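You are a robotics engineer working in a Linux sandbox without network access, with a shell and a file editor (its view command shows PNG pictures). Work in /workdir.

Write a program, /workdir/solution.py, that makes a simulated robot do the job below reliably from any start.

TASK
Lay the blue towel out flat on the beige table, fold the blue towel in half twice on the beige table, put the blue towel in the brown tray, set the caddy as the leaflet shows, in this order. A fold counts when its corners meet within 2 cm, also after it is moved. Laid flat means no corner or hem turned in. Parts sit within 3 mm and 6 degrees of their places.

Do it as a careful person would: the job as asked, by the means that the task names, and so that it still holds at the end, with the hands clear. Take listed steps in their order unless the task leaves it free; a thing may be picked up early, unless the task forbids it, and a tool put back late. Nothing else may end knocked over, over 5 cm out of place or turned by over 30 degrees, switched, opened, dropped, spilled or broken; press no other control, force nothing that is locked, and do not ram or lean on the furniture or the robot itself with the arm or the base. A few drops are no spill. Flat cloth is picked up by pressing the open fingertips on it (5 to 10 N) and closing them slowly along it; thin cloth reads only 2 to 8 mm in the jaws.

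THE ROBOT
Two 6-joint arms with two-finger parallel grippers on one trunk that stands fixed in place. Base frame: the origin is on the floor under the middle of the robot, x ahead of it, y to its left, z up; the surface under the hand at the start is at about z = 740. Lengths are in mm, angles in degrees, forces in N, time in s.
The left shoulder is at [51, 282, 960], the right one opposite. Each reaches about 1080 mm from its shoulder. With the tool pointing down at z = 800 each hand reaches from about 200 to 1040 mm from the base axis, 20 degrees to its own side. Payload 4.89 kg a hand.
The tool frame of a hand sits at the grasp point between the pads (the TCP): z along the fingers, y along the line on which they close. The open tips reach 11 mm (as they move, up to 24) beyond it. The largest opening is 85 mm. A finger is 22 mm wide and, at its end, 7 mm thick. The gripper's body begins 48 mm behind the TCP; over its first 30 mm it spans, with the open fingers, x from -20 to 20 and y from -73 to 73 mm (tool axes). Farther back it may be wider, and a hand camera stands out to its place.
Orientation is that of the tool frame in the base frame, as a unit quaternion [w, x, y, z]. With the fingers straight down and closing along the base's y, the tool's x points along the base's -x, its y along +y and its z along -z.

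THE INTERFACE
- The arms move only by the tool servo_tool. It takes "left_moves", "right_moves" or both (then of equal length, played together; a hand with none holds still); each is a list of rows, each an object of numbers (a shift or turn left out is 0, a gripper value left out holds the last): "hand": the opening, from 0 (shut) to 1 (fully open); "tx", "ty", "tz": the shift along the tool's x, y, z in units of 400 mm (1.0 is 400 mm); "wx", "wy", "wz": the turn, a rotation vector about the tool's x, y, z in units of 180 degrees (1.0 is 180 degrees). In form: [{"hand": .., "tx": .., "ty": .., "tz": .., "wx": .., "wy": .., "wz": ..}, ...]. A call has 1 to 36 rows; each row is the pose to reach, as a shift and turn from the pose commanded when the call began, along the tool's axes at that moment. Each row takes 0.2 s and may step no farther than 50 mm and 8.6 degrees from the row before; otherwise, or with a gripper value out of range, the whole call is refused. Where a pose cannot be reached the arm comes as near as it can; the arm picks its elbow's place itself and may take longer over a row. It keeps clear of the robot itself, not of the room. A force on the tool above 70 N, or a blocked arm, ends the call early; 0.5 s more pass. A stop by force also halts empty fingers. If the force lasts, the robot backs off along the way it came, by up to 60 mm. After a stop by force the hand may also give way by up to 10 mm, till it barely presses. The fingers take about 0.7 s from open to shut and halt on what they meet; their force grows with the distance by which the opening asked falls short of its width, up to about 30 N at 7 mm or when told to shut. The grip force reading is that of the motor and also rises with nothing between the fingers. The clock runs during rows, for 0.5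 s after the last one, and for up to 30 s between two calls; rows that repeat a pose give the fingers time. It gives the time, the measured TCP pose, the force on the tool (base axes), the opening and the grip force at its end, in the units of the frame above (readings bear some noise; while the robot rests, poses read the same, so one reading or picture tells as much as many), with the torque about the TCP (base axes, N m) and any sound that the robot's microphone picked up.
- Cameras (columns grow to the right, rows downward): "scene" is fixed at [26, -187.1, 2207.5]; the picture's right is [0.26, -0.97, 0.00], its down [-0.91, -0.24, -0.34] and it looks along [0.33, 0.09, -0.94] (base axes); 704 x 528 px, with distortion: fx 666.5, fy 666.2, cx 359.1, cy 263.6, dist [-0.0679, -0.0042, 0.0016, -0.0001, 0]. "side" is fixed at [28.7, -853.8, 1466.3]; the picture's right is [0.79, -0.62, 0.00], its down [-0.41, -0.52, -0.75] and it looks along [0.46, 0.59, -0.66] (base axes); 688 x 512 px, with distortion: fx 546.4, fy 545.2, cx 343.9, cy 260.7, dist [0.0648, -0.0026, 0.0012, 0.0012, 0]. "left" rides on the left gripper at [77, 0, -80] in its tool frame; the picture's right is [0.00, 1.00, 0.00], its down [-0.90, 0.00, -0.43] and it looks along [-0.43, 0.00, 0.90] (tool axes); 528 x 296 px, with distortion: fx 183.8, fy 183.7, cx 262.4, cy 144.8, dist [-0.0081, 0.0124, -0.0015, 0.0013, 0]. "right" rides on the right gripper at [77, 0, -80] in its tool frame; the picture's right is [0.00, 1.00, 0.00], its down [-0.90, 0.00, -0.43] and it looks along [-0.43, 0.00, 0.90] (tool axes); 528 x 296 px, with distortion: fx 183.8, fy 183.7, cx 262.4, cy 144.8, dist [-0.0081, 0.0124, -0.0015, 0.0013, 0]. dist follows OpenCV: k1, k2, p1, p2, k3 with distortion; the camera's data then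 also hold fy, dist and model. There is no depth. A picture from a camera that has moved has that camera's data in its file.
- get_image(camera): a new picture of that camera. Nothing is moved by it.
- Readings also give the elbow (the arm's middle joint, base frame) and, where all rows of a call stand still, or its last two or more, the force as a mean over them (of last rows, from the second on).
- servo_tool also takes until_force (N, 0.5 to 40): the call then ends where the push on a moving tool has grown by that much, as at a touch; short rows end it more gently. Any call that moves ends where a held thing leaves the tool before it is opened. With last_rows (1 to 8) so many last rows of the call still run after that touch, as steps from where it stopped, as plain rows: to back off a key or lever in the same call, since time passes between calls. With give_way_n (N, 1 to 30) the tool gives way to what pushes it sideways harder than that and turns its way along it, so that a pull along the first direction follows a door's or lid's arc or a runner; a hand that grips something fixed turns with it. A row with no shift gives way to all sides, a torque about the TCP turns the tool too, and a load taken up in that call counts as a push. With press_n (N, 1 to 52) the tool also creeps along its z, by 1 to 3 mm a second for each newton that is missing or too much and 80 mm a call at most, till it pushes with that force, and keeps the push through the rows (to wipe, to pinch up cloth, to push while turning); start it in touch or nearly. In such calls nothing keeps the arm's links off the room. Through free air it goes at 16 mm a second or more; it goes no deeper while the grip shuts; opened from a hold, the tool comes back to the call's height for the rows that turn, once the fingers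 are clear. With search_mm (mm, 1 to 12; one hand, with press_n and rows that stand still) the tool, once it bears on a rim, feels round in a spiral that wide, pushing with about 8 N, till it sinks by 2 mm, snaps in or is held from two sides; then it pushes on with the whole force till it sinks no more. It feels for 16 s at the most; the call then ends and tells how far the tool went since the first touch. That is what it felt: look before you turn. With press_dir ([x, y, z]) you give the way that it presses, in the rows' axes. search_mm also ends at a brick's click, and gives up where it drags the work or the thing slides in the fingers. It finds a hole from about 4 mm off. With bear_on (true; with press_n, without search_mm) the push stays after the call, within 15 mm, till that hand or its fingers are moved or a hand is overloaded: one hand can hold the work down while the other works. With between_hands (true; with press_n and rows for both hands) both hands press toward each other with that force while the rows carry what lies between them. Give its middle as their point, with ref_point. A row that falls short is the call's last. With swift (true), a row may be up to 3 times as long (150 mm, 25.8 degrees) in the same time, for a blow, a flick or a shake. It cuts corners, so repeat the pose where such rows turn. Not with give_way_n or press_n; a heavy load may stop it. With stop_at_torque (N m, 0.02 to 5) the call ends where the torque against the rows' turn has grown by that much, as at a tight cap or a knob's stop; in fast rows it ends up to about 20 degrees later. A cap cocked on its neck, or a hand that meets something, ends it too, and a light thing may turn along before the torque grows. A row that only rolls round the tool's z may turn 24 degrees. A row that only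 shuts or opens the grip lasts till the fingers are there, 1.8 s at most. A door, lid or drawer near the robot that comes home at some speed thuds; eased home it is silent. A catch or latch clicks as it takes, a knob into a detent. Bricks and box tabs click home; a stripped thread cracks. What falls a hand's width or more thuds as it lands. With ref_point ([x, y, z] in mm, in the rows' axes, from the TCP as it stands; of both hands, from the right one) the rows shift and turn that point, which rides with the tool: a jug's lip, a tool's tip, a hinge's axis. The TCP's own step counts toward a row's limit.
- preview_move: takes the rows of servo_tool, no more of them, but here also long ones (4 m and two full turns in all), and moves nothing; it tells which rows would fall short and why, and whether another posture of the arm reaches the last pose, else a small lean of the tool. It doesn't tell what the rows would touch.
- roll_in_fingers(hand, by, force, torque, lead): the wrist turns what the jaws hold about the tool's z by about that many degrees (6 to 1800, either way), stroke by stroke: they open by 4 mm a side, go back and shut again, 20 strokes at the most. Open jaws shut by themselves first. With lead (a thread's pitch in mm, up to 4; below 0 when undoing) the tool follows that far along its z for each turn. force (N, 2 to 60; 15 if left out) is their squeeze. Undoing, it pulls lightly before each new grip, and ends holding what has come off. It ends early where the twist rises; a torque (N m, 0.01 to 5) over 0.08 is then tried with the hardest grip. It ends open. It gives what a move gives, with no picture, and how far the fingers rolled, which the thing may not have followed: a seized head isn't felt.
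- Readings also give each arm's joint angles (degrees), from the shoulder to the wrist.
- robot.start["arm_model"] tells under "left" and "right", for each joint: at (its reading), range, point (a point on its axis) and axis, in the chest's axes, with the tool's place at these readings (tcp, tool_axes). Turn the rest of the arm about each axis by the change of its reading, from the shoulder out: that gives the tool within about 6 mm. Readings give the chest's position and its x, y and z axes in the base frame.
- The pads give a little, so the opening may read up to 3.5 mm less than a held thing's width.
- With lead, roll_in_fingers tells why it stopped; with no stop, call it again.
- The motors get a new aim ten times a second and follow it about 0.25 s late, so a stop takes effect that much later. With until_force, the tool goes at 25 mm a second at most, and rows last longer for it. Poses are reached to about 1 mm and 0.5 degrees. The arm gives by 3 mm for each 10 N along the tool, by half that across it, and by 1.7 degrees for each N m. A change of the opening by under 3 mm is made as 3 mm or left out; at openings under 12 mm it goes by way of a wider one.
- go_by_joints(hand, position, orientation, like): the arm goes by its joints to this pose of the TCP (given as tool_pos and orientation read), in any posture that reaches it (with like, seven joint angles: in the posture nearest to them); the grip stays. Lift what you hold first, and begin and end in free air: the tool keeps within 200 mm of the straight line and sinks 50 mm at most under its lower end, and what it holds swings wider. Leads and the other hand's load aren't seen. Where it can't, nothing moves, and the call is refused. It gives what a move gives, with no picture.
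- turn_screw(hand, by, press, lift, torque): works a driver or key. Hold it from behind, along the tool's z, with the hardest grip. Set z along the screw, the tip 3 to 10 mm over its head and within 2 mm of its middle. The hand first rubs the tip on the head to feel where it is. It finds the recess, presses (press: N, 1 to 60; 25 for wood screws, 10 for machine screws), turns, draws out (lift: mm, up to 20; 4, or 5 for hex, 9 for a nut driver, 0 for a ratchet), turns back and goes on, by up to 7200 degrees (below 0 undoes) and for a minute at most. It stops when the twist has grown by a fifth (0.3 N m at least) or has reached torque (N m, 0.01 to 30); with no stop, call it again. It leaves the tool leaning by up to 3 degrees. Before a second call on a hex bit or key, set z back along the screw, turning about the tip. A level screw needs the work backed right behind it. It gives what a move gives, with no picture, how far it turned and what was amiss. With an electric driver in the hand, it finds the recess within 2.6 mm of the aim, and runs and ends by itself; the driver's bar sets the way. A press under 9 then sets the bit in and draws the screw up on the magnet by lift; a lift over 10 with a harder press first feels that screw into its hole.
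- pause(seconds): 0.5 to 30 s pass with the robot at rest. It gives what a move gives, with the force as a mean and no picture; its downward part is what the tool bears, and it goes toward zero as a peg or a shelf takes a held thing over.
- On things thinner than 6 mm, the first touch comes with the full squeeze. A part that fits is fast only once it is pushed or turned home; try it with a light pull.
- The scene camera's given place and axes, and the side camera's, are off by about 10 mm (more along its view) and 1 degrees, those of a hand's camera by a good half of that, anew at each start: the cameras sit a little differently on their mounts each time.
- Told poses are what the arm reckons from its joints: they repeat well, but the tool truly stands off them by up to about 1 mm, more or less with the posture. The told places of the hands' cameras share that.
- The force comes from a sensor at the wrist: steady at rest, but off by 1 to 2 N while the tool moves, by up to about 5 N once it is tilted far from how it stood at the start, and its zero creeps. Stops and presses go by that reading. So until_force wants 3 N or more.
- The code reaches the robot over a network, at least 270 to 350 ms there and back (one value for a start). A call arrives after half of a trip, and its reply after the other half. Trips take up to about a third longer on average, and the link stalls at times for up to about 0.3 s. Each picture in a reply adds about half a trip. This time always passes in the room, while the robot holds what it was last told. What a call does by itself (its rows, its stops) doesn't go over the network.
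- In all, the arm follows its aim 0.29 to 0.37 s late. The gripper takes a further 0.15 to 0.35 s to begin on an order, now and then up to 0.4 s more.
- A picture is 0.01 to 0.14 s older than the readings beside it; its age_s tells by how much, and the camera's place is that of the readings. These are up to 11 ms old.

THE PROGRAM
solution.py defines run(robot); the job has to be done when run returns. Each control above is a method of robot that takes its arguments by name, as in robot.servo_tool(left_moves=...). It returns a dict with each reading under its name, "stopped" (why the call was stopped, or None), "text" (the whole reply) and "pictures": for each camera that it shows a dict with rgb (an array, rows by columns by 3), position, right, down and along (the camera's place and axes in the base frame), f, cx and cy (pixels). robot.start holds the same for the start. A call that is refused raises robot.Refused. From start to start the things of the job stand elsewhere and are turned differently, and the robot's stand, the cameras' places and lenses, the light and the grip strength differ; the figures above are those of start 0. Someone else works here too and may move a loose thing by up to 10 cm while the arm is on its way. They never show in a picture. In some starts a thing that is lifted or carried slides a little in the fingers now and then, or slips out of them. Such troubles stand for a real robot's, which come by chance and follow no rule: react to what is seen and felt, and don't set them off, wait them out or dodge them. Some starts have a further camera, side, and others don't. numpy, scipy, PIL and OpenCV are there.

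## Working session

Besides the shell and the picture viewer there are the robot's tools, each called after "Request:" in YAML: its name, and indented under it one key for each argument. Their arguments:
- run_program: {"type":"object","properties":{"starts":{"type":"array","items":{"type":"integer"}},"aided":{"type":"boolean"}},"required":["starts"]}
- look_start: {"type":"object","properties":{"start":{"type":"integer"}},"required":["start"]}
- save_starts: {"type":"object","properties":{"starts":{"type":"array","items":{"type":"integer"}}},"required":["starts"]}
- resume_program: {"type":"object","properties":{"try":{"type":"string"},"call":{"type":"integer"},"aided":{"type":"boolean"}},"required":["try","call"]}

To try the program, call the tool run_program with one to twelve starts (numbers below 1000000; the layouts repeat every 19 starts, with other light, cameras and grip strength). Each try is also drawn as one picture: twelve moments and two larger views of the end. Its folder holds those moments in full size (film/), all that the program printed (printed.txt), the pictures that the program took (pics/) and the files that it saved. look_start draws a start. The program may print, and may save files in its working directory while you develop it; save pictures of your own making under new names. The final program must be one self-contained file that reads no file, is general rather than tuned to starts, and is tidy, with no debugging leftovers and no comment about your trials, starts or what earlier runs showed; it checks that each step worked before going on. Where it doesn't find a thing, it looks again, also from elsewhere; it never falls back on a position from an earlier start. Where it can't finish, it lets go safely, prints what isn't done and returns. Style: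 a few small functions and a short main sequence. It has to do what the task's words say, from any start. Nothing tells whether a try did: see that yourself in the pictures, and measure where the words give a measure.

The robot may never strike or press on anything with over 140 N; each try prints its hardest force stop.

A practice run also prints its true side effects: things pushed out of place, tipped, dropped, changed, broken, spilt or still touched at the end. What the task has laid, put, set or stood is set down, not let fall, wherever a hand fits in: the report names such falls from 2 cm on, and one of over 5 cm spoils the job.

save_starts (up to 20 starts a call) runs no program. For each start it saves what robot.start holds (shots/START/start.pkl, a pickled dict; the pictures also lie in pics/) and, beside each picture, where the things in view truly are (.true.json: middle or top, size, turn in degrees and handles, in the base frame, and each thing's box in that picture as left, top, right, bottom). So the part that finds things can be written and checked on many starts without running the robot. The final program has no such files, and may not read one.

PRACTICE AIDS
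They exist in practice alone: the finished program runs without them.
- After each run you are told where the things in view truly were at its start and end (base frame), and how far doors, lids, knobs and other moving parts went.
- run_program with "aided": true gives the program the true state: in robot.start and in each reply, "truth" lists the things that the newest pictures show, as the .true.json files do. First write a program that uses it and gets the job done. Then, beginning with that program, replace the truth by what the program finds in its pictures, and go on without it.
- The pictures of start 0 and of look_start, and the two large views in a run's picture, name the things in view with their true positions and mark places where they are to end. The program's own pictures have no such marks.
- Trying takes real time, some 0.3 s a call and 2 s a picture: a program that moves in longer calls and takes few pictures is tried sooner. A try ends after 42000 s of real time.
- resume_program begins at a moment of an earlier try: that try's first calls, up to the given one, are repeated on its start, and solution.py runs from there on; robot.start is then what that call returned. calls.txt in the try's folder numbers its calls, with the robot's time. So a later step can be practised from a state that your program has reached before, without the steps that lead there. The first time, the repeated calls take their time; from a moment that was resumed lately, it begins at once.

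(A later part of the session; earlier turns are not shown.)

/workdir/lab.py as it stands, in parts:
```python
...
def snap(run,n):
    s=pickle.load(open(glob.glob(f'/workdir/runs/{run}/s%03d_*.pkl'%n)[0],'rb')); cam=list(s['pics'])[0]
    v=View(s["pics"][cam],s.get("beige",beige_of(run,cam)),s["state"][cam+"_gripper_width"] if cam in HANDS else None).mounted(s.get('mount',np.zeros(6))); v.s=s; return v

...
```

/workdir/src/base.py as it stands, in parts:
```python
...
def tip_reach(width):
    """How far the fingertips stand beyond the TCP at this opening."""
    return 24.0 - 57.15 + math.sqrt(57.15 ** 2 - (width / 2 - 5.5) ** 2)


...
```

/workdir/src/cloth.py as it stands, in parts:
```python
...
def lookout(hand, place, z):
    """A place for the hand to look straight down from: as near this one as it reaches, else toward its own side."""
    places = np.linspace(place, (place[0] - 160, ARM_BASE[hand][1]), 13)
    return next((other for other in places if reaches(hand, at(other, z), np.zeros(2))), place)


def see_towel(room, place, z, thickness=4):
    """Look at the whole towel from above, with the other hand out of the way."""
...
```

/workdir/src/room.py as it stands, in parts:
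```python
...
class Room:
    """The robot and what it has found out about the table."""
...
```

```bash
cd /workdir; python3 ga.py '028*' 4
```

```text
57 r x0 true 8,17 1,-1 0,3 9,5 z23 | seen 13,4 0,4 2,0 | toperr 4,-1
57 r x0 true 5,1 -3,4 5,-3 5,2 z23 | seen 7,-2 0,4 6,-2 | toperr 2,-4
59 r x0 true 16,-9 2,-3 5,-2 10,7 z33 | seen 8,8 3,-1 17,-7 | toperr -2,1
59 r x0 true 1,0 2,0 -1,2 11,9 z27 | seen 12,12 -1,6 3,2 | toperr 2,3
60 r x0 true 9,1 2,2 -1,-2 9,0 z22 | seen 11,-1 1,-2 1,-2 | toperr 2,-1
61 l x0 true 13,2 0,2 -6,0 9,8 z20 | seen 7,9 -5,0 -5,0 | toperr -2,1
61 l x0 true 10,2 1,6 0,-3 5,-1 z18 | seen 4,-1 -2,1 0,-3 | toperr -1,0
62 r x0 true 4,2 2,2 0,2 14,1 z26 | seen 16,0 0,4 2,0 | toperr 2,-1
62 r x0 true 8,0 -1,2 3,-11 12,-5 z20 | seen 12,-11 3,-12 3,-12 | toperr 0,-6
65 r x0 true 13,0 4,2 1,1 9,5 z27 | seen 11,8 2,3 4,1 | toperr 2,2
65 r x0 true 11,1 0,3 8,2 11,24 z28 | seen 13,24 3,3 3,3 | toperr 1,-1
67 r x0 true 13,0 0,5 3,-5 16,-1 z25 | seen 17,-3 3,-3 3,-3 | toperr 1,-3
67 r x0 true 6,0 0,4 -2,1 9,0 z21 | seen 11,0 -2,3 0,1 | toperr 2,0
68 r x0 true 9,0 3,1 1,-4 20,9 z27 | seen 20,8 1,-2 3,-4 | toperr 1,-1
68 r x0 true 5,1 -2,8 6,-4 8,2 z28 | seen 10,1 -1,10 8,-3 | toperr 2,0
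69 r x0 true 10,-2 3,0 1,-6 6,2 z24 | seen 7,3 0,-1 2,-3 | toperr 1,1
69 r x0 true 8,0 0,-5 4,2 4,8 z23 | seen 4,12 0,-1 4,-3 | toperr -1,4
69 r x0 true 15,-9 3,-3 2,-5 14,2 z28 | seen 18,7 2,-1 16,-7 | toperr 4,5
75 r x0 true 4,0 1,2 2,0 13,-1 z24 | seen 13,0 3,1 3,1 | toperr 1,1
75 l x0 true 8,1 -8,10 -3,5 6,1 z26 | seen 5,2 -7,10 -3,4 | toperr 0,1
left median [[9.971999999999978, 1.6794000000000116], [0.48599999999997784, 6.100000000000023], [-3.448, -0.14959999999998844], [5.502, 0.5845999999999887]] sd [[2.4, 0.6], [4.3, 3.2], [2.2, 3.2], [1.7, 3.8]]
right median [[8.18449999999999, 0.2571999999999877], [1.4563000000000006, 1.8975999999999773], [1.5023000000000004, -1.8811999999999773], [9.995599999999989, 1.891999999999977]] sd [[4.1, 5.2], [1.8, 3.1], [2.7, 3.6], [3.8, 6.3]]
```

```bash
cd /workdir
cat > t8.py <<'EOF'
import re
from lab import *
def C(l): return np.array(re.findall(r'\((-?\d+),(-?\d+),(-?\d+)\)',l),float)
for d in sorted(glob.glob('runs/028*')):
    cur=None; run=d[5:]
    for l in open(d+'/log.txt'):
        w=l.split()
        if not w: continue
        if w[0]=='CARRY': cur=[w[1],d[-2:]] if w[1] in 'CE' else None
        elif cur and w[0] in('touch','pressed'): cur+=[w[0],w[1]]
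        elif cur and w[0]=='PEEK' and w[2]=='opened':
            try: st=snap(run,int(w[1])).s['state']; h=w[3]; cur+=['tip %.1f'%(st[h+'_tool_pos'][2]-tip_reach(85)-740),st[h+'_contact_force'],st[h+'_torque']]
            except IndexError: pass
        elif cur and w[0]=='CARRIED': c=C(l)[:,:2]; print(*cur,'spread %d'%np.linalg.norm(c[:,None]-c,axis=-1).max()); cur=None
EOF
python3 t8.py | sort | cut -c1-150; grep -n "FLAT\|TAUT" runs/028_start65/log.txt | tail -5; grep "LOOK" runs/028_start65/log.txt | grep -n "closein" | sed -n 6,10p | cut -c1-60
```

```text
C 57 touch 2.1 pressed 756.1 tip 18.9 [-0.4, 0.0, 1.2] [0.08, -0.03, 0.03] spread 13
C 60 touch 2.7 pressed 758.2 tip 21.0 [0.7, 0.0, 0.5] [0.04, 0.11, 0.01] spread 10
C 62 touch 2.7 pressed 762.8 tip 23.2 [0.0, 0.7, 0.9] [-0.01, 0.0, 0.02] spread 82
C 65 touch 2.2 pressed 756.9 tip 16.7 [-0.1, 0.1, 2.0] [0.12, 0.06, 0.01] spread 10
C 67 touch 1.0 pressed 760.0 tip 17.7 [0.6, -0.1, 1.4] [0.07, 0.12, -0.01] spread 39
C 68 touch 1.3 pressed 758.7 tip 19.1 [0.0, 1.0, 0.6] [-0.1, 0.03, 0.01] spread 41
C 68 touch 2.7 pressed 764.0 tip 21.4 [-0.5, 0.6, 0.5] [-0.07, -0.07, -0.01] spread 15
C 69 touch 3.3 pressed 766.0 tip 25.0 [0.7, 0.9, 0.8] [-0.05, 0.11, 0.01] spread 34
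C 69 touch 3.8 pressed 760.8 tip 20.2 [-0.2, 1.3, 1.9] [-0.03, -0.02, 0.02] spread 76
C 75 touch 2.7 pressed 765.6 tip 24.0 [-0.1, 0.7, 0.9] [-0.04, 0.03, 0.01] spread 89
E 59 touch 3.4 pressed 755.6 tip 20.3 [0.0, 0.6, 2.0] [-0.07, 0.08, 0.01] spread 18
E 61 touch 2.8 pressed 759.9 tip 17.9 [-1.2, 0.5, 0.8] [-0.05, 0.01, -0.02] spread 18
E 65 touch 4.9 pressed 761.3 tip 15.6 [-0.7, -2.1, 1.6] [0.21, 0.1, 0.03] spread 38
E 67 touch 3.1 pressed 761.9 tip 20.6 [-0.5, -0.4, 1.5] [0.06, 0.01, -0.01] spread 56
E 67 touch 3.6 pressed 762.1 tip 23.1 [0.1, -0.6, 0.9] [0.06, 0.07, -0.01] spread 31
E 68 touch 4.2 pressed 764.5 tip 22.4 [-0.9, -0.2, 1.2] [-0.03, -0.06, 0.03] spread 34
226:FLAT? [281.3 463.5] 0.993 [ 8. 25.  9. 23.] [np.float64(0.32), np.float64(0.32), np.float64(0.34), np.float64(0.31)]
241:TAUT 1 {'left': -17.0, 'right': 2.0} [8.0, 8.0]
245:TAUT 1 {'left': -16.0, 'right': 3.0} [-4.0, 9.6]
258:TAUT 1 {'left': -14.0, 'right': 3.5} [-16.0, 12.0]
275:TAUT 2 {'right': 0.0} [13.0]
53:LOOK 74 closein right t=514.8
54:LOOK 75 closein right t=516.6
55:LOOK 76 closein right t=518.5
79:LOOK 120 closein left t=797.5
80:LOOK 121 closein right t=797.5
```

```bash
cd /workdir && ls && wc -l src/*.py && cat src/fold.py
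```

```text
__pycache__
ca.py
cb.py
cons.py
cz.py
depth.py
err9.pkl
err9b.pkl
exp
ga.py
hs.py
kin.py
lab.py
labc.py
lg.sh
m1.py
mk.sh
mkall.sh
mkresume.py
mock.py
moved.py
nf.py
pics
pk.py
reg.py
runs
seq.py
shots
show.py
shut.py
solution.py
src
src_ctx4
src_ctx5
src_ctx6
src_ctx7
start0
su.py
t.py
t1.py
t2.py
t3.py
t4.py
t5.py
t6.py
t7.py
t8.py
tl.sh
tr.py
truth.pkl
v
  195 src/base.py
   38 src/calib.py
   38 src/calib_klt.py
  109 src/cloth.py
   58 src/dev.py
  202 src/fold.py
  215 src/parts.py
  140 src/room.py
  128 src/shapes.py
   19 src/top.py
  237 src/towel.py
  115 src/view.py
   42 src/view_old.py
 1536 total


# ---------------------------------------------------------------- seeing the layers

def edge_beyond(view, place, way, band, z):
    """How far beyond a place the towel ends along a way, over a band that runs sideways from that place."""
    steps = np.arange(-55, 55, 0.5)
    lanes = place + steps[:, None, None] * way + np.linspace(0.2, 1, 15)[:, None] * band
    blue = sample(view.masks["blue"], view.pixels(lifted(lanes, z))) > 0.5
    edge = np.median(np.where(blue, steps[:, None], -99).max(0))
    if abs(edge) > 53:
        raise Trouble("the fold is not where it should be")
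    return edge


def hem_depth(view, place, inward, side, z):
    """How far inward of a place the top layer's hem passes. It shows as the innermost sharp step to darker cloth."""
    depths, lanes, slopes = np.arange(34, -22, -0.5), np.linspace(5, 30, 14), np.linspace(-0.3, 0.3, 13)
    pixels = view.pixels(lifted(place + np.add.outer(depths, np.outer(slopes, lanes))[..., None] * inward + lanes[:, None] * side, z))
    light = np.log(sample(view.rgb[..., 2], pixels) + 2) - np.clip(sample(view.edges("blue"), pixels) + 0.5, 0, 1)
    sharp = ndimage.gaussian_filter1d(light, 6, 0, 1) - ndimage.gaussian_filter1d(light, 2, 0, 1)
    steps = np.clip(sharp, -0.025, 0.04).mean(2).max(1)
    return depths[np.argmax((steps == ndimage.maximum_filter1d(steps, 9)) & (steps >= min(steps.max(), 0.014)))]


def layer_corners(room, hand, place, inward, aside, layers):
    """Look straight down on a corner of the folded towel. Returns the top layer's corner and the two outermost ones."""
    z, inwards = TABLE_Z + 6 * layers, np.array([inward, aside])
    cloth = Cloth(room, room.look_from(hand, place + aside * 68 + inward * 8, z + 65, heading(aside)), z - layers * 2)
    top = place = cloth.corner(place, inwards)
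    for ways in (inwards, inwards[::-1]) * 2:
        top = top + ways[0] * hem_depth(cloth.view, top, *ways, z)
    rim = cloth.outline[np.linalg.norm(cloth.outline - place, axis=1) < 45]
    seen = np.array([top, *rim[np.argmin(rim @ inwards.T @ [[3, 1], [1, 3]], 0)]])
    print("LAYERS", layers, hand, "seen", seen.round(1).tolist(), "in", inwards.round(3).tolist(), corners_now(room.rig))
    return seen


def is_oblong(cloth, width, length):
    """Whether the folded towel has the outline that it has when its corners meet."""
    print("OBLONG?", cloth.box()[1], "%.3f" % cloth.fill(), cloth.corners().reshape(4, 2).round().tolist())
    return np.all(np.abs(cloth.box()[1] - (width, length)) < 40) and cloth.fill() > 0.8


# ---------------------------------------------------------------- folding the towel

# For an edge of so many layers: how far in it is pinched, and how far from its corner; how far its corner comes to
# lie beyond the fingertips and beside them once it is let go; how much higher than half its way it is swung.
Edge = namedtuple("Edge", "layers depth shift flap side slack")
HEM, STRIP_END = Edge(1, 41, 28, 45.5, 23.5, 8), Edge(2, 48, 47, 41, 44.5, 13)
PACKET_END = Edge(4, 48, 58, 60, 58, 0)
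STRIP_WIDTH = 139.0
# The second fold makes the inner layers creep out by twice this, so the first one lays its hem this far aside.
CREEP = 12.0
END = {"right": 0, "left": 1}
# A pinched edge on its way from start to end, near the corner that it is to meet; aside leads along the edge.
Turn = namedtuple("Turn", "start end corner way aside slack")


def pinch_edge(room, hand, corner, inward, aside, edge):
    """Pinch all layers of an edge, with the camera over their corner. Returns where the inner finger has pinned them."""
    shift = aside * edge.shift
    place = pinch(room, hand, corner + shift, inward, heading(aside), edge.depth, edge.layers,
                  lambda cloth: cloth.corner(corner, (inward, aside)) + shift)
    return place + inward * edge.depth


def leading(hand, place, z, way, lean, width=0):
    """The pose that has the lower fingertip over a place, with the fingers leaning along their way."""
    return fingertip_at(hand, at(place, z), -way * np.sign(lean), width, way * lean)


def swing(hand, turn, z, lean):
    """The poses that carry a pinched edge over a peak, where the cloth hangs straight down to its crease."""
    stride = turn.end - turn.start
    peak, ahead = TABLE_Z + size(stride) / 2 + turn.slack, turn.way * (turn.slack - 5)
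    return [leading(hand, turn.start + stride * run + ahead * up, z + (peak - z) * up, turn.way, 15 + (lean - 15) * run)
            for run, up in ((0.25, 0.5), (0.5, 1), (0.78, 0.55), (1, 0))]


def lay_edges(rig, spots, z, lean):
    """Open the hands at their (place, way) with the lower finger standing still, and draw them off the edge."""
    haul(rig, {hand: [leading(hand, place, z, way, lean)] for hand, (place, way) in spots.items()}, speed=60, hold=1)
    say(rig, "low %d" % lean, spots)
    peek(rig, "low", [*spots][-1])
    rig.move({hand: [leading(hand, place, z, way, lean, w) for w in np.linspace(17, 72 if lean > 0 else 45, 7 if lean > 0 else 4)]
              for hand, (place, way) in spots.items()}, hold=2)
    way_out = ((0, 10), (30, 18), (35, 80)) if lean > 0 else ((42, 30), (50, 90))
    rig.move({hand: [Pose(rig.aim[hand].pos + at(way * run, up)) for run, up in way_out] for hand, (_, way) in spots.items()}, speed=70)


def follow(view, turn, z):
    """The turn, shifted along with the lower corner as this view shows it."""
    corner = turn.corner + turn.way * edge_beyond(view, turn.corner, turn.way, turn.aside * 22, z)
    slid = corner - turn.aside * edge_beyond(view, corner, -turn.aside, -turn.way * 20, z) - turn.corner
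    return turn._replace(start=turn.start + slid, end=turn.end + slid, corner=turn.corner + slid)


def close_in(room, turns, edge, z, lean):
    """Bring the held edge over the lower corners, which slide easily. Returns the turns, and how taut each fold is."""
    for again in (True, True, True, False):
        views = {hand: room.look(hand) for hand in turns}
        turns, old = {hand: follow(views[hand], turn, TABLE_Z + 3 * edge.layers) for hand, turn in turns.items()}, turns
        slid = {hand: turns[hand].corner - old[hand].corner for hand in turns}
        print("FOLLOW", edge.layers, {h: (slid[h].round(1).tolist(), t.corner.round(1).tolist(), t.end.round(1).tolist()) for h, t in turns.items()}, corners_now(room.rig))
        if not again or max(map(size, slid.values())) < 2.6:
            break
        haul(room.rig, {hand: [leading(hand, turn.end, z, turn.way, lean)] for hand, turn in turns.items()}, speed=60, hold=1)
    if edge is HEM:
        return turns, {hand: edge_beyond(views[hand], turn.corner - turn.way * STRIP_WIDTH, -turn.way, turn.aside * 35, TABLE_Z + 6)
                       for hand, turn in turns.items()}
    return turns, {hand: 12 * (slid[hand] @ turn.way > 2.6) for hand, turn in turns.items()}


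def turn_over(room, turns, edge, lean):
    """Swing the pinched edge over, anew if its crease lies wrong, and lay it down. Returns the lower corners."""
    z, back = TABLE_Z + 8 + 12 * edge.layers, dict.fromkeys(turns, [])
    for again in (True, True, False):
        haul(room.rig, {hand: back[hand] + swing(hand, turn, z, lean) for hand, turn in turns.items()}, speed=120, hold=1)
        turns, taut = close_in(room, turns, edge, z, lean)
        print("TAUT", edge.layers, {h: float(t) for h, t in taut.items()}, [float(t.slack) for t in turns.values()])
        if not again or all(-6 <= excess <= 4.5 for excess in taut.values()):
            break
        back = {hand: swing(hand, turn, z, lean)[2:0:-1] for hand, turn in turns.items()}
        turns = {hand: turn._replace(slack=turn.slack + 0.8 * np.clip(taut[hand], -15, 15)) for hand, turn in turns.items()}
    lay_edges(room.rig, {hand: (turn.end, turn.way) for hand, turn in turns.items()}, TABLE_Z + 8 + 8 * edge.layers, lean)
    return {hand: turn.corner for hand, turn in turns.items()}


def fold_lengthwise(room, corners, toward):
    """Lay the far hem on the near one with both hands, a little toward one hand's side. Returns the strip's corners."""
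    turns = {}
    for hand in HANDS:
        (aside, way), near = sides_from(corners, 1, END[hand]), corners[0, END[hand]]
        start = pinch_edge(room, hand, corners[1, END[hand]], way, aside, HEM)
        turns[hand] = Turn(start, near + aside * (HEM.side - SIDE[hand] * SIDE[toward] * CREEP) - way * HEM.flap, near, way, aside, HEM.slack)
    lower = turn_over(room, turns, HEM, 15)
    room.open_corner = lower[toward]
    for hand, turn in turns.items():
        layer_corners(room, hand, lower[hand], -turn.way, turn.aside, 2)
    strip = see_towel(room, (3 * corners[0] + corners[1]).mean(0) / 4, 1030, 7)
    if not is_oblong(strip, TOWEL_WIDTH / 2, TOWEL_LENGTH):
        raise Trouble("the first fold is askew")
    return strip.corners()


def fold_across(room, corners, hand):
    """Lay the strip's other end on the one on this hand's side. Returns the packet's corners."""
    way, aside = sides_from(corners, 0, END[OTHER[hand]])
    slide = -way * np.clip(80 - clearance(room, corners[0, END[hand]] + aside * PACKET_END.shift), 0, 60)
    room.stand_by(OTHER[hand])
    start = pinch_edge(room, hand, corners[0, END[OTHER[hand]]], way, aside, STRIP_END) + slide
    haul(room.rig, {hand: [leading(hand, start, TABLE_Z + 22, way, 15)]})
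    corner = corners[0, END[hand]] + slide
    turn = Turn(start, corner + aside * STRIP_END.side - way * STRIP_END.flap, corner, way, aside, STRIP_END.slack)
    corner = room.open_corner = turn_over(room, {hand: turn}, STRIP_END, -35)[hand]
    layer_corners(room, hand, corner, -way, aside, 4)
    packet = see_towel(room, corner + aside * TOWEL_WIDTH / 4 - way * TOWEL_LENGTH / 4, 960, 12)
    if not is_oblong(packet, TOWEL_WIDTH / 2, TOWEL_LENGTH / 2):
        raise Trouble("the second fold is askew")
    return packet.corners()


def put_in_tray(room, corners, open_end):
    """Lift the packet by its open end, and lay it lengthwise in the tray."""
    rig, corner, (inward, aside) = room.rig, corners[0, open_end], sides_from(corners, 0, open_end)
    room.stand_by("left")
    tray = room.locate("right", TRAY, 0, 1100)
    hand, way = room.nearer_hand(corner, tray + (100, 0, 0)), along(wrap(tray[2], 180) + 180 * (tray[0] > 595))
    room.stand_by(OTHER[hand])
    start, turn = pinch_edge(room, hand, corner, inward, aside, PACKET_END), wrap(heading(-way) - heading(inward))
    aside = along(heading(aside) + turn)
    room.open_corner = tray[:2] + way * 122 - aside * STRIP_WIDTH / 2
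    end = room.open_corner + aside * PACKET_END.side - way * PACKET_END.flap
    haul(rig, {hand: [*(upright(start + inward * run, z) for run, z in ((10, 850), (60, 940), (120, 1010))),
                      upright(end - way * 180, 1010, rig.aim[hand].yaw + turn)]}, hold=2)
    peek(rig, "hung", hand)
    haul(rig, {hand: [upright(end - way * run, z) for run, z in ((175, 955), (140, 925), (35, 845))]}, speed=100)
    lay_edges(rig, {hand: (end, way)}, TABLE_Z + 38, -30)
    layer_corners(room, hand, room.open_corner, -way, aside, 5)
    packet = see_towel(room, tray[:2] - (20, 0), 1010, 17)
    room.poses[TRAY] = fit(packet.view, TRAY, tray, TABLE_Z)[:3]
    print("IN TRAY", room.poses[TRAY], max(gap_to(room, TRAY, place) for place in packet.outline))
    if not is_oblong(packet, TOWEL_WIDTH / 2, TOWEL_LENGTH / 2) or max(gap_to(room, TRAY, place) for place in packet.outline) > -7:
        raise Trouble("the towel doesn't lie neatly in the tray")


def fold_twice(room, corners):
    hand = min(HANDS, key=lambda hand: max(distance(hand, corner) for corner in corners[0]) + 60 * SIDE[hand])
    return fold_across(room, fold_lengthwise(room, corners, hand), hand), END[hand]


def stow_towel(room):
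    """Lay the towel flat, fold it twice and put it in the tray; if a step goes wrong, begin again."""
    for _ in range(ROUNDS):
        corners = lay_flat(room)
        try:
            return put_in_tray(room, *fold_twice(room, corners))
        except Trouble:
            put_down(room)
    raise Trouble("the towel could not be folded and put in the tray")
ROUNDS = 1
```

```bash
cd /workdir && cat exp/carry.py && cat src/dev.py && cat mkall.sh
```

```text
# name: pin (inward, aside), closing way toward the pinned finger, width, rolling?, release
CARRY = {"A": ((48, 58), (1, 0), 61, True, "slide"), "B": ((62, 50), (1, 0), 75, True, "slide"),
         "C": ((107, 55), (1, 0), 85, False, "press"), "D": ((107, 55), (1, 0), 85, False, "free"),
         "F": ((88, 45), (1, 0), 68, False, "slide"), "E": ((30, 25), (0, -1), 85, False, "press")}


def spread_now(rig):
    t = truth(rig)
    c = np.array(t["own_corners"])[:, :2] if t else np.zeros((1, 2))
    return np.linalg.norm(c[:, None] - c, axis=-1).max()


def carry_test(room, corners, open_end, name):
    rig, corner, (inward, aside) = room.rig, corners[0, open_end], sides_from(corners, 0, open_end)
    hand, frame = ("right", "left")[open_end], np.array([inward, aside])
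    offset, closing, width, rolling, how = CARRY[name]
    closing = np.array(closing) @ frame
    print("CARRY", name, "t=%.0f" % rig.state["time"], "in", frame.round(3).tolist(), corners_now(rig))
    room.stand_by(OTHER[hand])
    if rolling:
        pin = pinch_edge(room, hand, corner, inward, aside, Edge(4, *offset, 0, 0, 0))
    else:
        yaw = heading(aside) if name != "E" else heading(inward)
        cloth = Cloth(room, room.look_from(hand, corner + aside * 58 + inward * 30, TRAVEL_Z, yaw), TABLE_Z + 13)
        pin = cloth.corner(corner, frame) + np.array(offset) @ frame
        first, *rest = (fingertip_at(hand, at(pin, TABLE_Z + 13), closing, w, np.zeros(2)) for w in np.linspace(width, 30, 4))
        rig.reach({hand: [first._replace(pos=at(first.pos, 850)), Pose(first.pos + UP * 32)]})
        rig.go(hand, first.pos - UP * 12, speed=50, until_force=4)
        say(rig, "touch %.1f" % (rig.position(hand)[2] - first.pos[2]), [hand])
        rest = [pose._replace(pos=pose.pos + rig.aim[hand].pos - first.pos) for pose in rest]
        rig.move({hand: [*rest, Pose(width=0)]}, speed=22, press_n=7)
        rig.go(hand, rig.position(hand) + UP * 12, speed=60)
        say(rig, "shut", [hand])
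        peek(rig, "shut", hand)
    way = -inward
    home = corners[0, open_end] + np.clip(room.zone + (-115, -SIDE[OTHER[hand]] * 185) - corners[0, open_end], -25, 25)
    end = home + np.array(offset) @ frame + (inward * 12 if how == "slide" and rolling else 0)
    haul(rig, {hand: [*(upright(pin + inward * run, z) for run, z in ((10, 850), (60, 940), (120, 1010))), upright(end - way * 180, 1010)]}, hold=2)
    say(rig, "hung", [hand])
    peek(rig, "hung", hand)
    haul(rig, {hand: [upright(end - way * run, z) for run, z in ((175, 955), (140, 925), (35, 845))]}, speed=100)
    if how == "slide":
        lay_edges(rig, {hand: (end, way)}, TABLE_Z + 33, -30)
    else:
        def pose(z, w):
            return fingertip_at(hand, at(end, z), closing, w, np.zeros(2))
        haul(rig, {hand: [pose(TABLE_Z + 28, 0)]}, speed=60, hold=1)
        peek(rig, "low", hand)
        if how == "press":
            rig.move({hand: [pose(TABLE_Z + 2, 0)]}, speed=30, until_force=3.5)
            z = rig.aim[hand].pos[2] - tip_reach(0)
            say(rig, "pressed %.1f" % z, [hand])
            rig.move({hand: [pose(z, w) for w in np.linspace(20, width, 5)]}, speed=22, press_n=4)
        else:
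            rig.move({hand: [pose(TABLE_Z + 28, w) for w in np.linspace(17, width, 7)]}, speed=40, hold=1)
        peek(rig, "opened", hand)
        rig.go(hand, rig.aim[hand].pos + UP * 70, speed=70)
    room.open_corner = home
    packet = see_towel(room, home + aside * 68 + inward * 110, 960, 12)
    print("CARRIED", name, corners_now(rig))
    is_oblong(packet, 135, 227)
    layer_corners(room, hand, packet.corners()[0, open_end], inward, aside, 4)
    return packet.corners()


class TimeUp(Exception):
    pass
_see = see_towel
def see_towel(room, place, z, thickness=4):
    if thickness == 4 and room.rig.state["time"] > LIMIT:
        raise TimeUp
    return _see(room, place, z, thickness)
LIMIT = 900


def towel_round(room):
    import traceback
    try:
        print("ROUND t=%.0f" % room.rig.state["time"])
        corners, open_end = fold_twice(room, lay_flat(room))
        for name in _rng.permutation(list(CARRY))[:5]:
            if spread_now(room.rig) > 36 or room.rig.state["time"] > LIMIT + 150:
                break
            corners = carry_test(room, corners, open_end, str(name))
        if spread_now(room.rig) < 36 and room.rig.state["time"] < LIMIT + 150:
            print("CARRY T", corners_now(room.rig))
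            put_in_tray(room, corners, open_end)
            print("STOWED")
    except Trouble:
        put_down(room)
    except TimeUp:
        raise
    except Exception:
        print("CRASH", traceback.format_exc())
        put_down(room)


def run(robot):
    room = Room(robot)
    with contextlib.suppress(Trouble, TimeUp):
        survey(room)
        print("SURVEY", room.table, room.zone)
        clear_the_zone(room)
        for _ in range(4):
            towel_round(room)


import pickle, sys, time as _time
sys.stdout = open("log.txt", "w", buffering=1)
np.set_printoptions(precision=1, suppress=True)
TRUE = {"mug": "tooth mug", "bud jar": "bud jar", "jar lid": "jar lid", "soap dish": "guest soap dish", "soap": "pink guest soap", "caddy": "basin caddy", "tray": "towel tray"}
_n = [0]
def truth(rig, name="blue towel"):
    t = rig.state.get("truth")
    if isinstance(t, dict):
        t = t.get("things", t)
    for a in t or []:
        if a["name"] == name:
            return {k: v for k, v in a.items() if k in ("centre", "yaw", "tilt", "foot_top_z", "own_corners", "lies_open")}
def say(rig, tag, hands=HANDS):
    print(tag, "t=%.1f" % rig.state["time"], "stop:", rig.state["stopped"] and rig.state["stopped"][:60], *["| %s %s F %s w %.1f g %.1f" % (h[0], rig.state[h + "_tool_pos"], rig.state[h + "_contact_force"], rig.width(h), rig.state[h + "_grasp_force"]) for h in hands])
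_look = Room.look
def _l(self, hand):
    view = _look(self, hand)
    _n[0] += 1
    f = sys._getframe(1)
    while f.f_code.co_name in ("look_from", "overviews", "<listcomp>", "<genexpr>"):
        f = f.f_back
    tag = f.f_code.co_name.replace("_", "")
    st = {k: v for k, v in self.rig.state.items() if k not in ("pictures", "arm_model")}
    pickle.dump({"pics": {hand: self.rig.state["pictures"][hand]}, "state": st, "mount": self.mounts[hand], "beige": view.beige, "zone": self.zone, "table": self.table,
                 "poses": {s.name: (p, self.feet[s]) for s, p in self.poses.items()}}, open("s%03d_%s.pkl" % (_n[0], tag), "wb"))
    print("LOOK", _n[0], tag, hand, "t=%.1f" % st["time"], *([corners_now(self.rig)] if tag in ("seetowel", "layfromtip", "putintray") else []))
    return view
Room.look = _l
_settle = Rig.settle
def _s(self, goals, pressed):
    why = _settle(self, goals, pressed)
    if why and "force on the tool changed" not in why:
        print("WHY t=%.1f" % self.state["time"], why, {h: (g.pos.round(), round(float(g.yaw)), g.lean.round(), self.position(h), self.state[h + "_joint angles"]) for h, g in goals.items()})
    return why
Rig.settle = _s
_init = Trouble.__init__
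def _t(self, *a):
    print("TROUBLE", *a)
    _init(self, *a)
Trouble.__init__ = _t
def corners_now(rig):
    t = truth(rig)
    return t and (" ".join("(%d,%d,%d)" % tuple(c) for c in t.get("own_corners", [])), t.get("lies_open"))
def peek(rig, tag, cam=None):
    cam = cam or ("side" if "side" in rig.robot.start["pictures"] else "scene")
    pic = rig.picture(cam)
    _n[0] += 1
    st = {k: v for k, v in rig.state.items() if k not in ("pictures", "arm_model")}
    pickle.dump({"pics": {cam: pic}, "state": st}, open("s%03d_%s.pkl" % (_n[0], tag), "wb"))
    print("PEEK", _n[0], tag, cam, "t=%.1f" % st["time"], corners_now(rig))
_rng = np.random.default_rng()
def variant(tag, *choices):
    c = FORCED.get(tag, choices[_rng.integers(len(choices))])
    print("VARIANT", tag, c)
    return c
FORCED = {}
#!/bin/bash
cd /workdir && ./mk.sh src/base.py src/view.py src/shapes.py src/room.py src/parts.py src/cloth.py src/towel.py $(ls src/fold.py 2>/dev/null) src/dev.py "$@"
```

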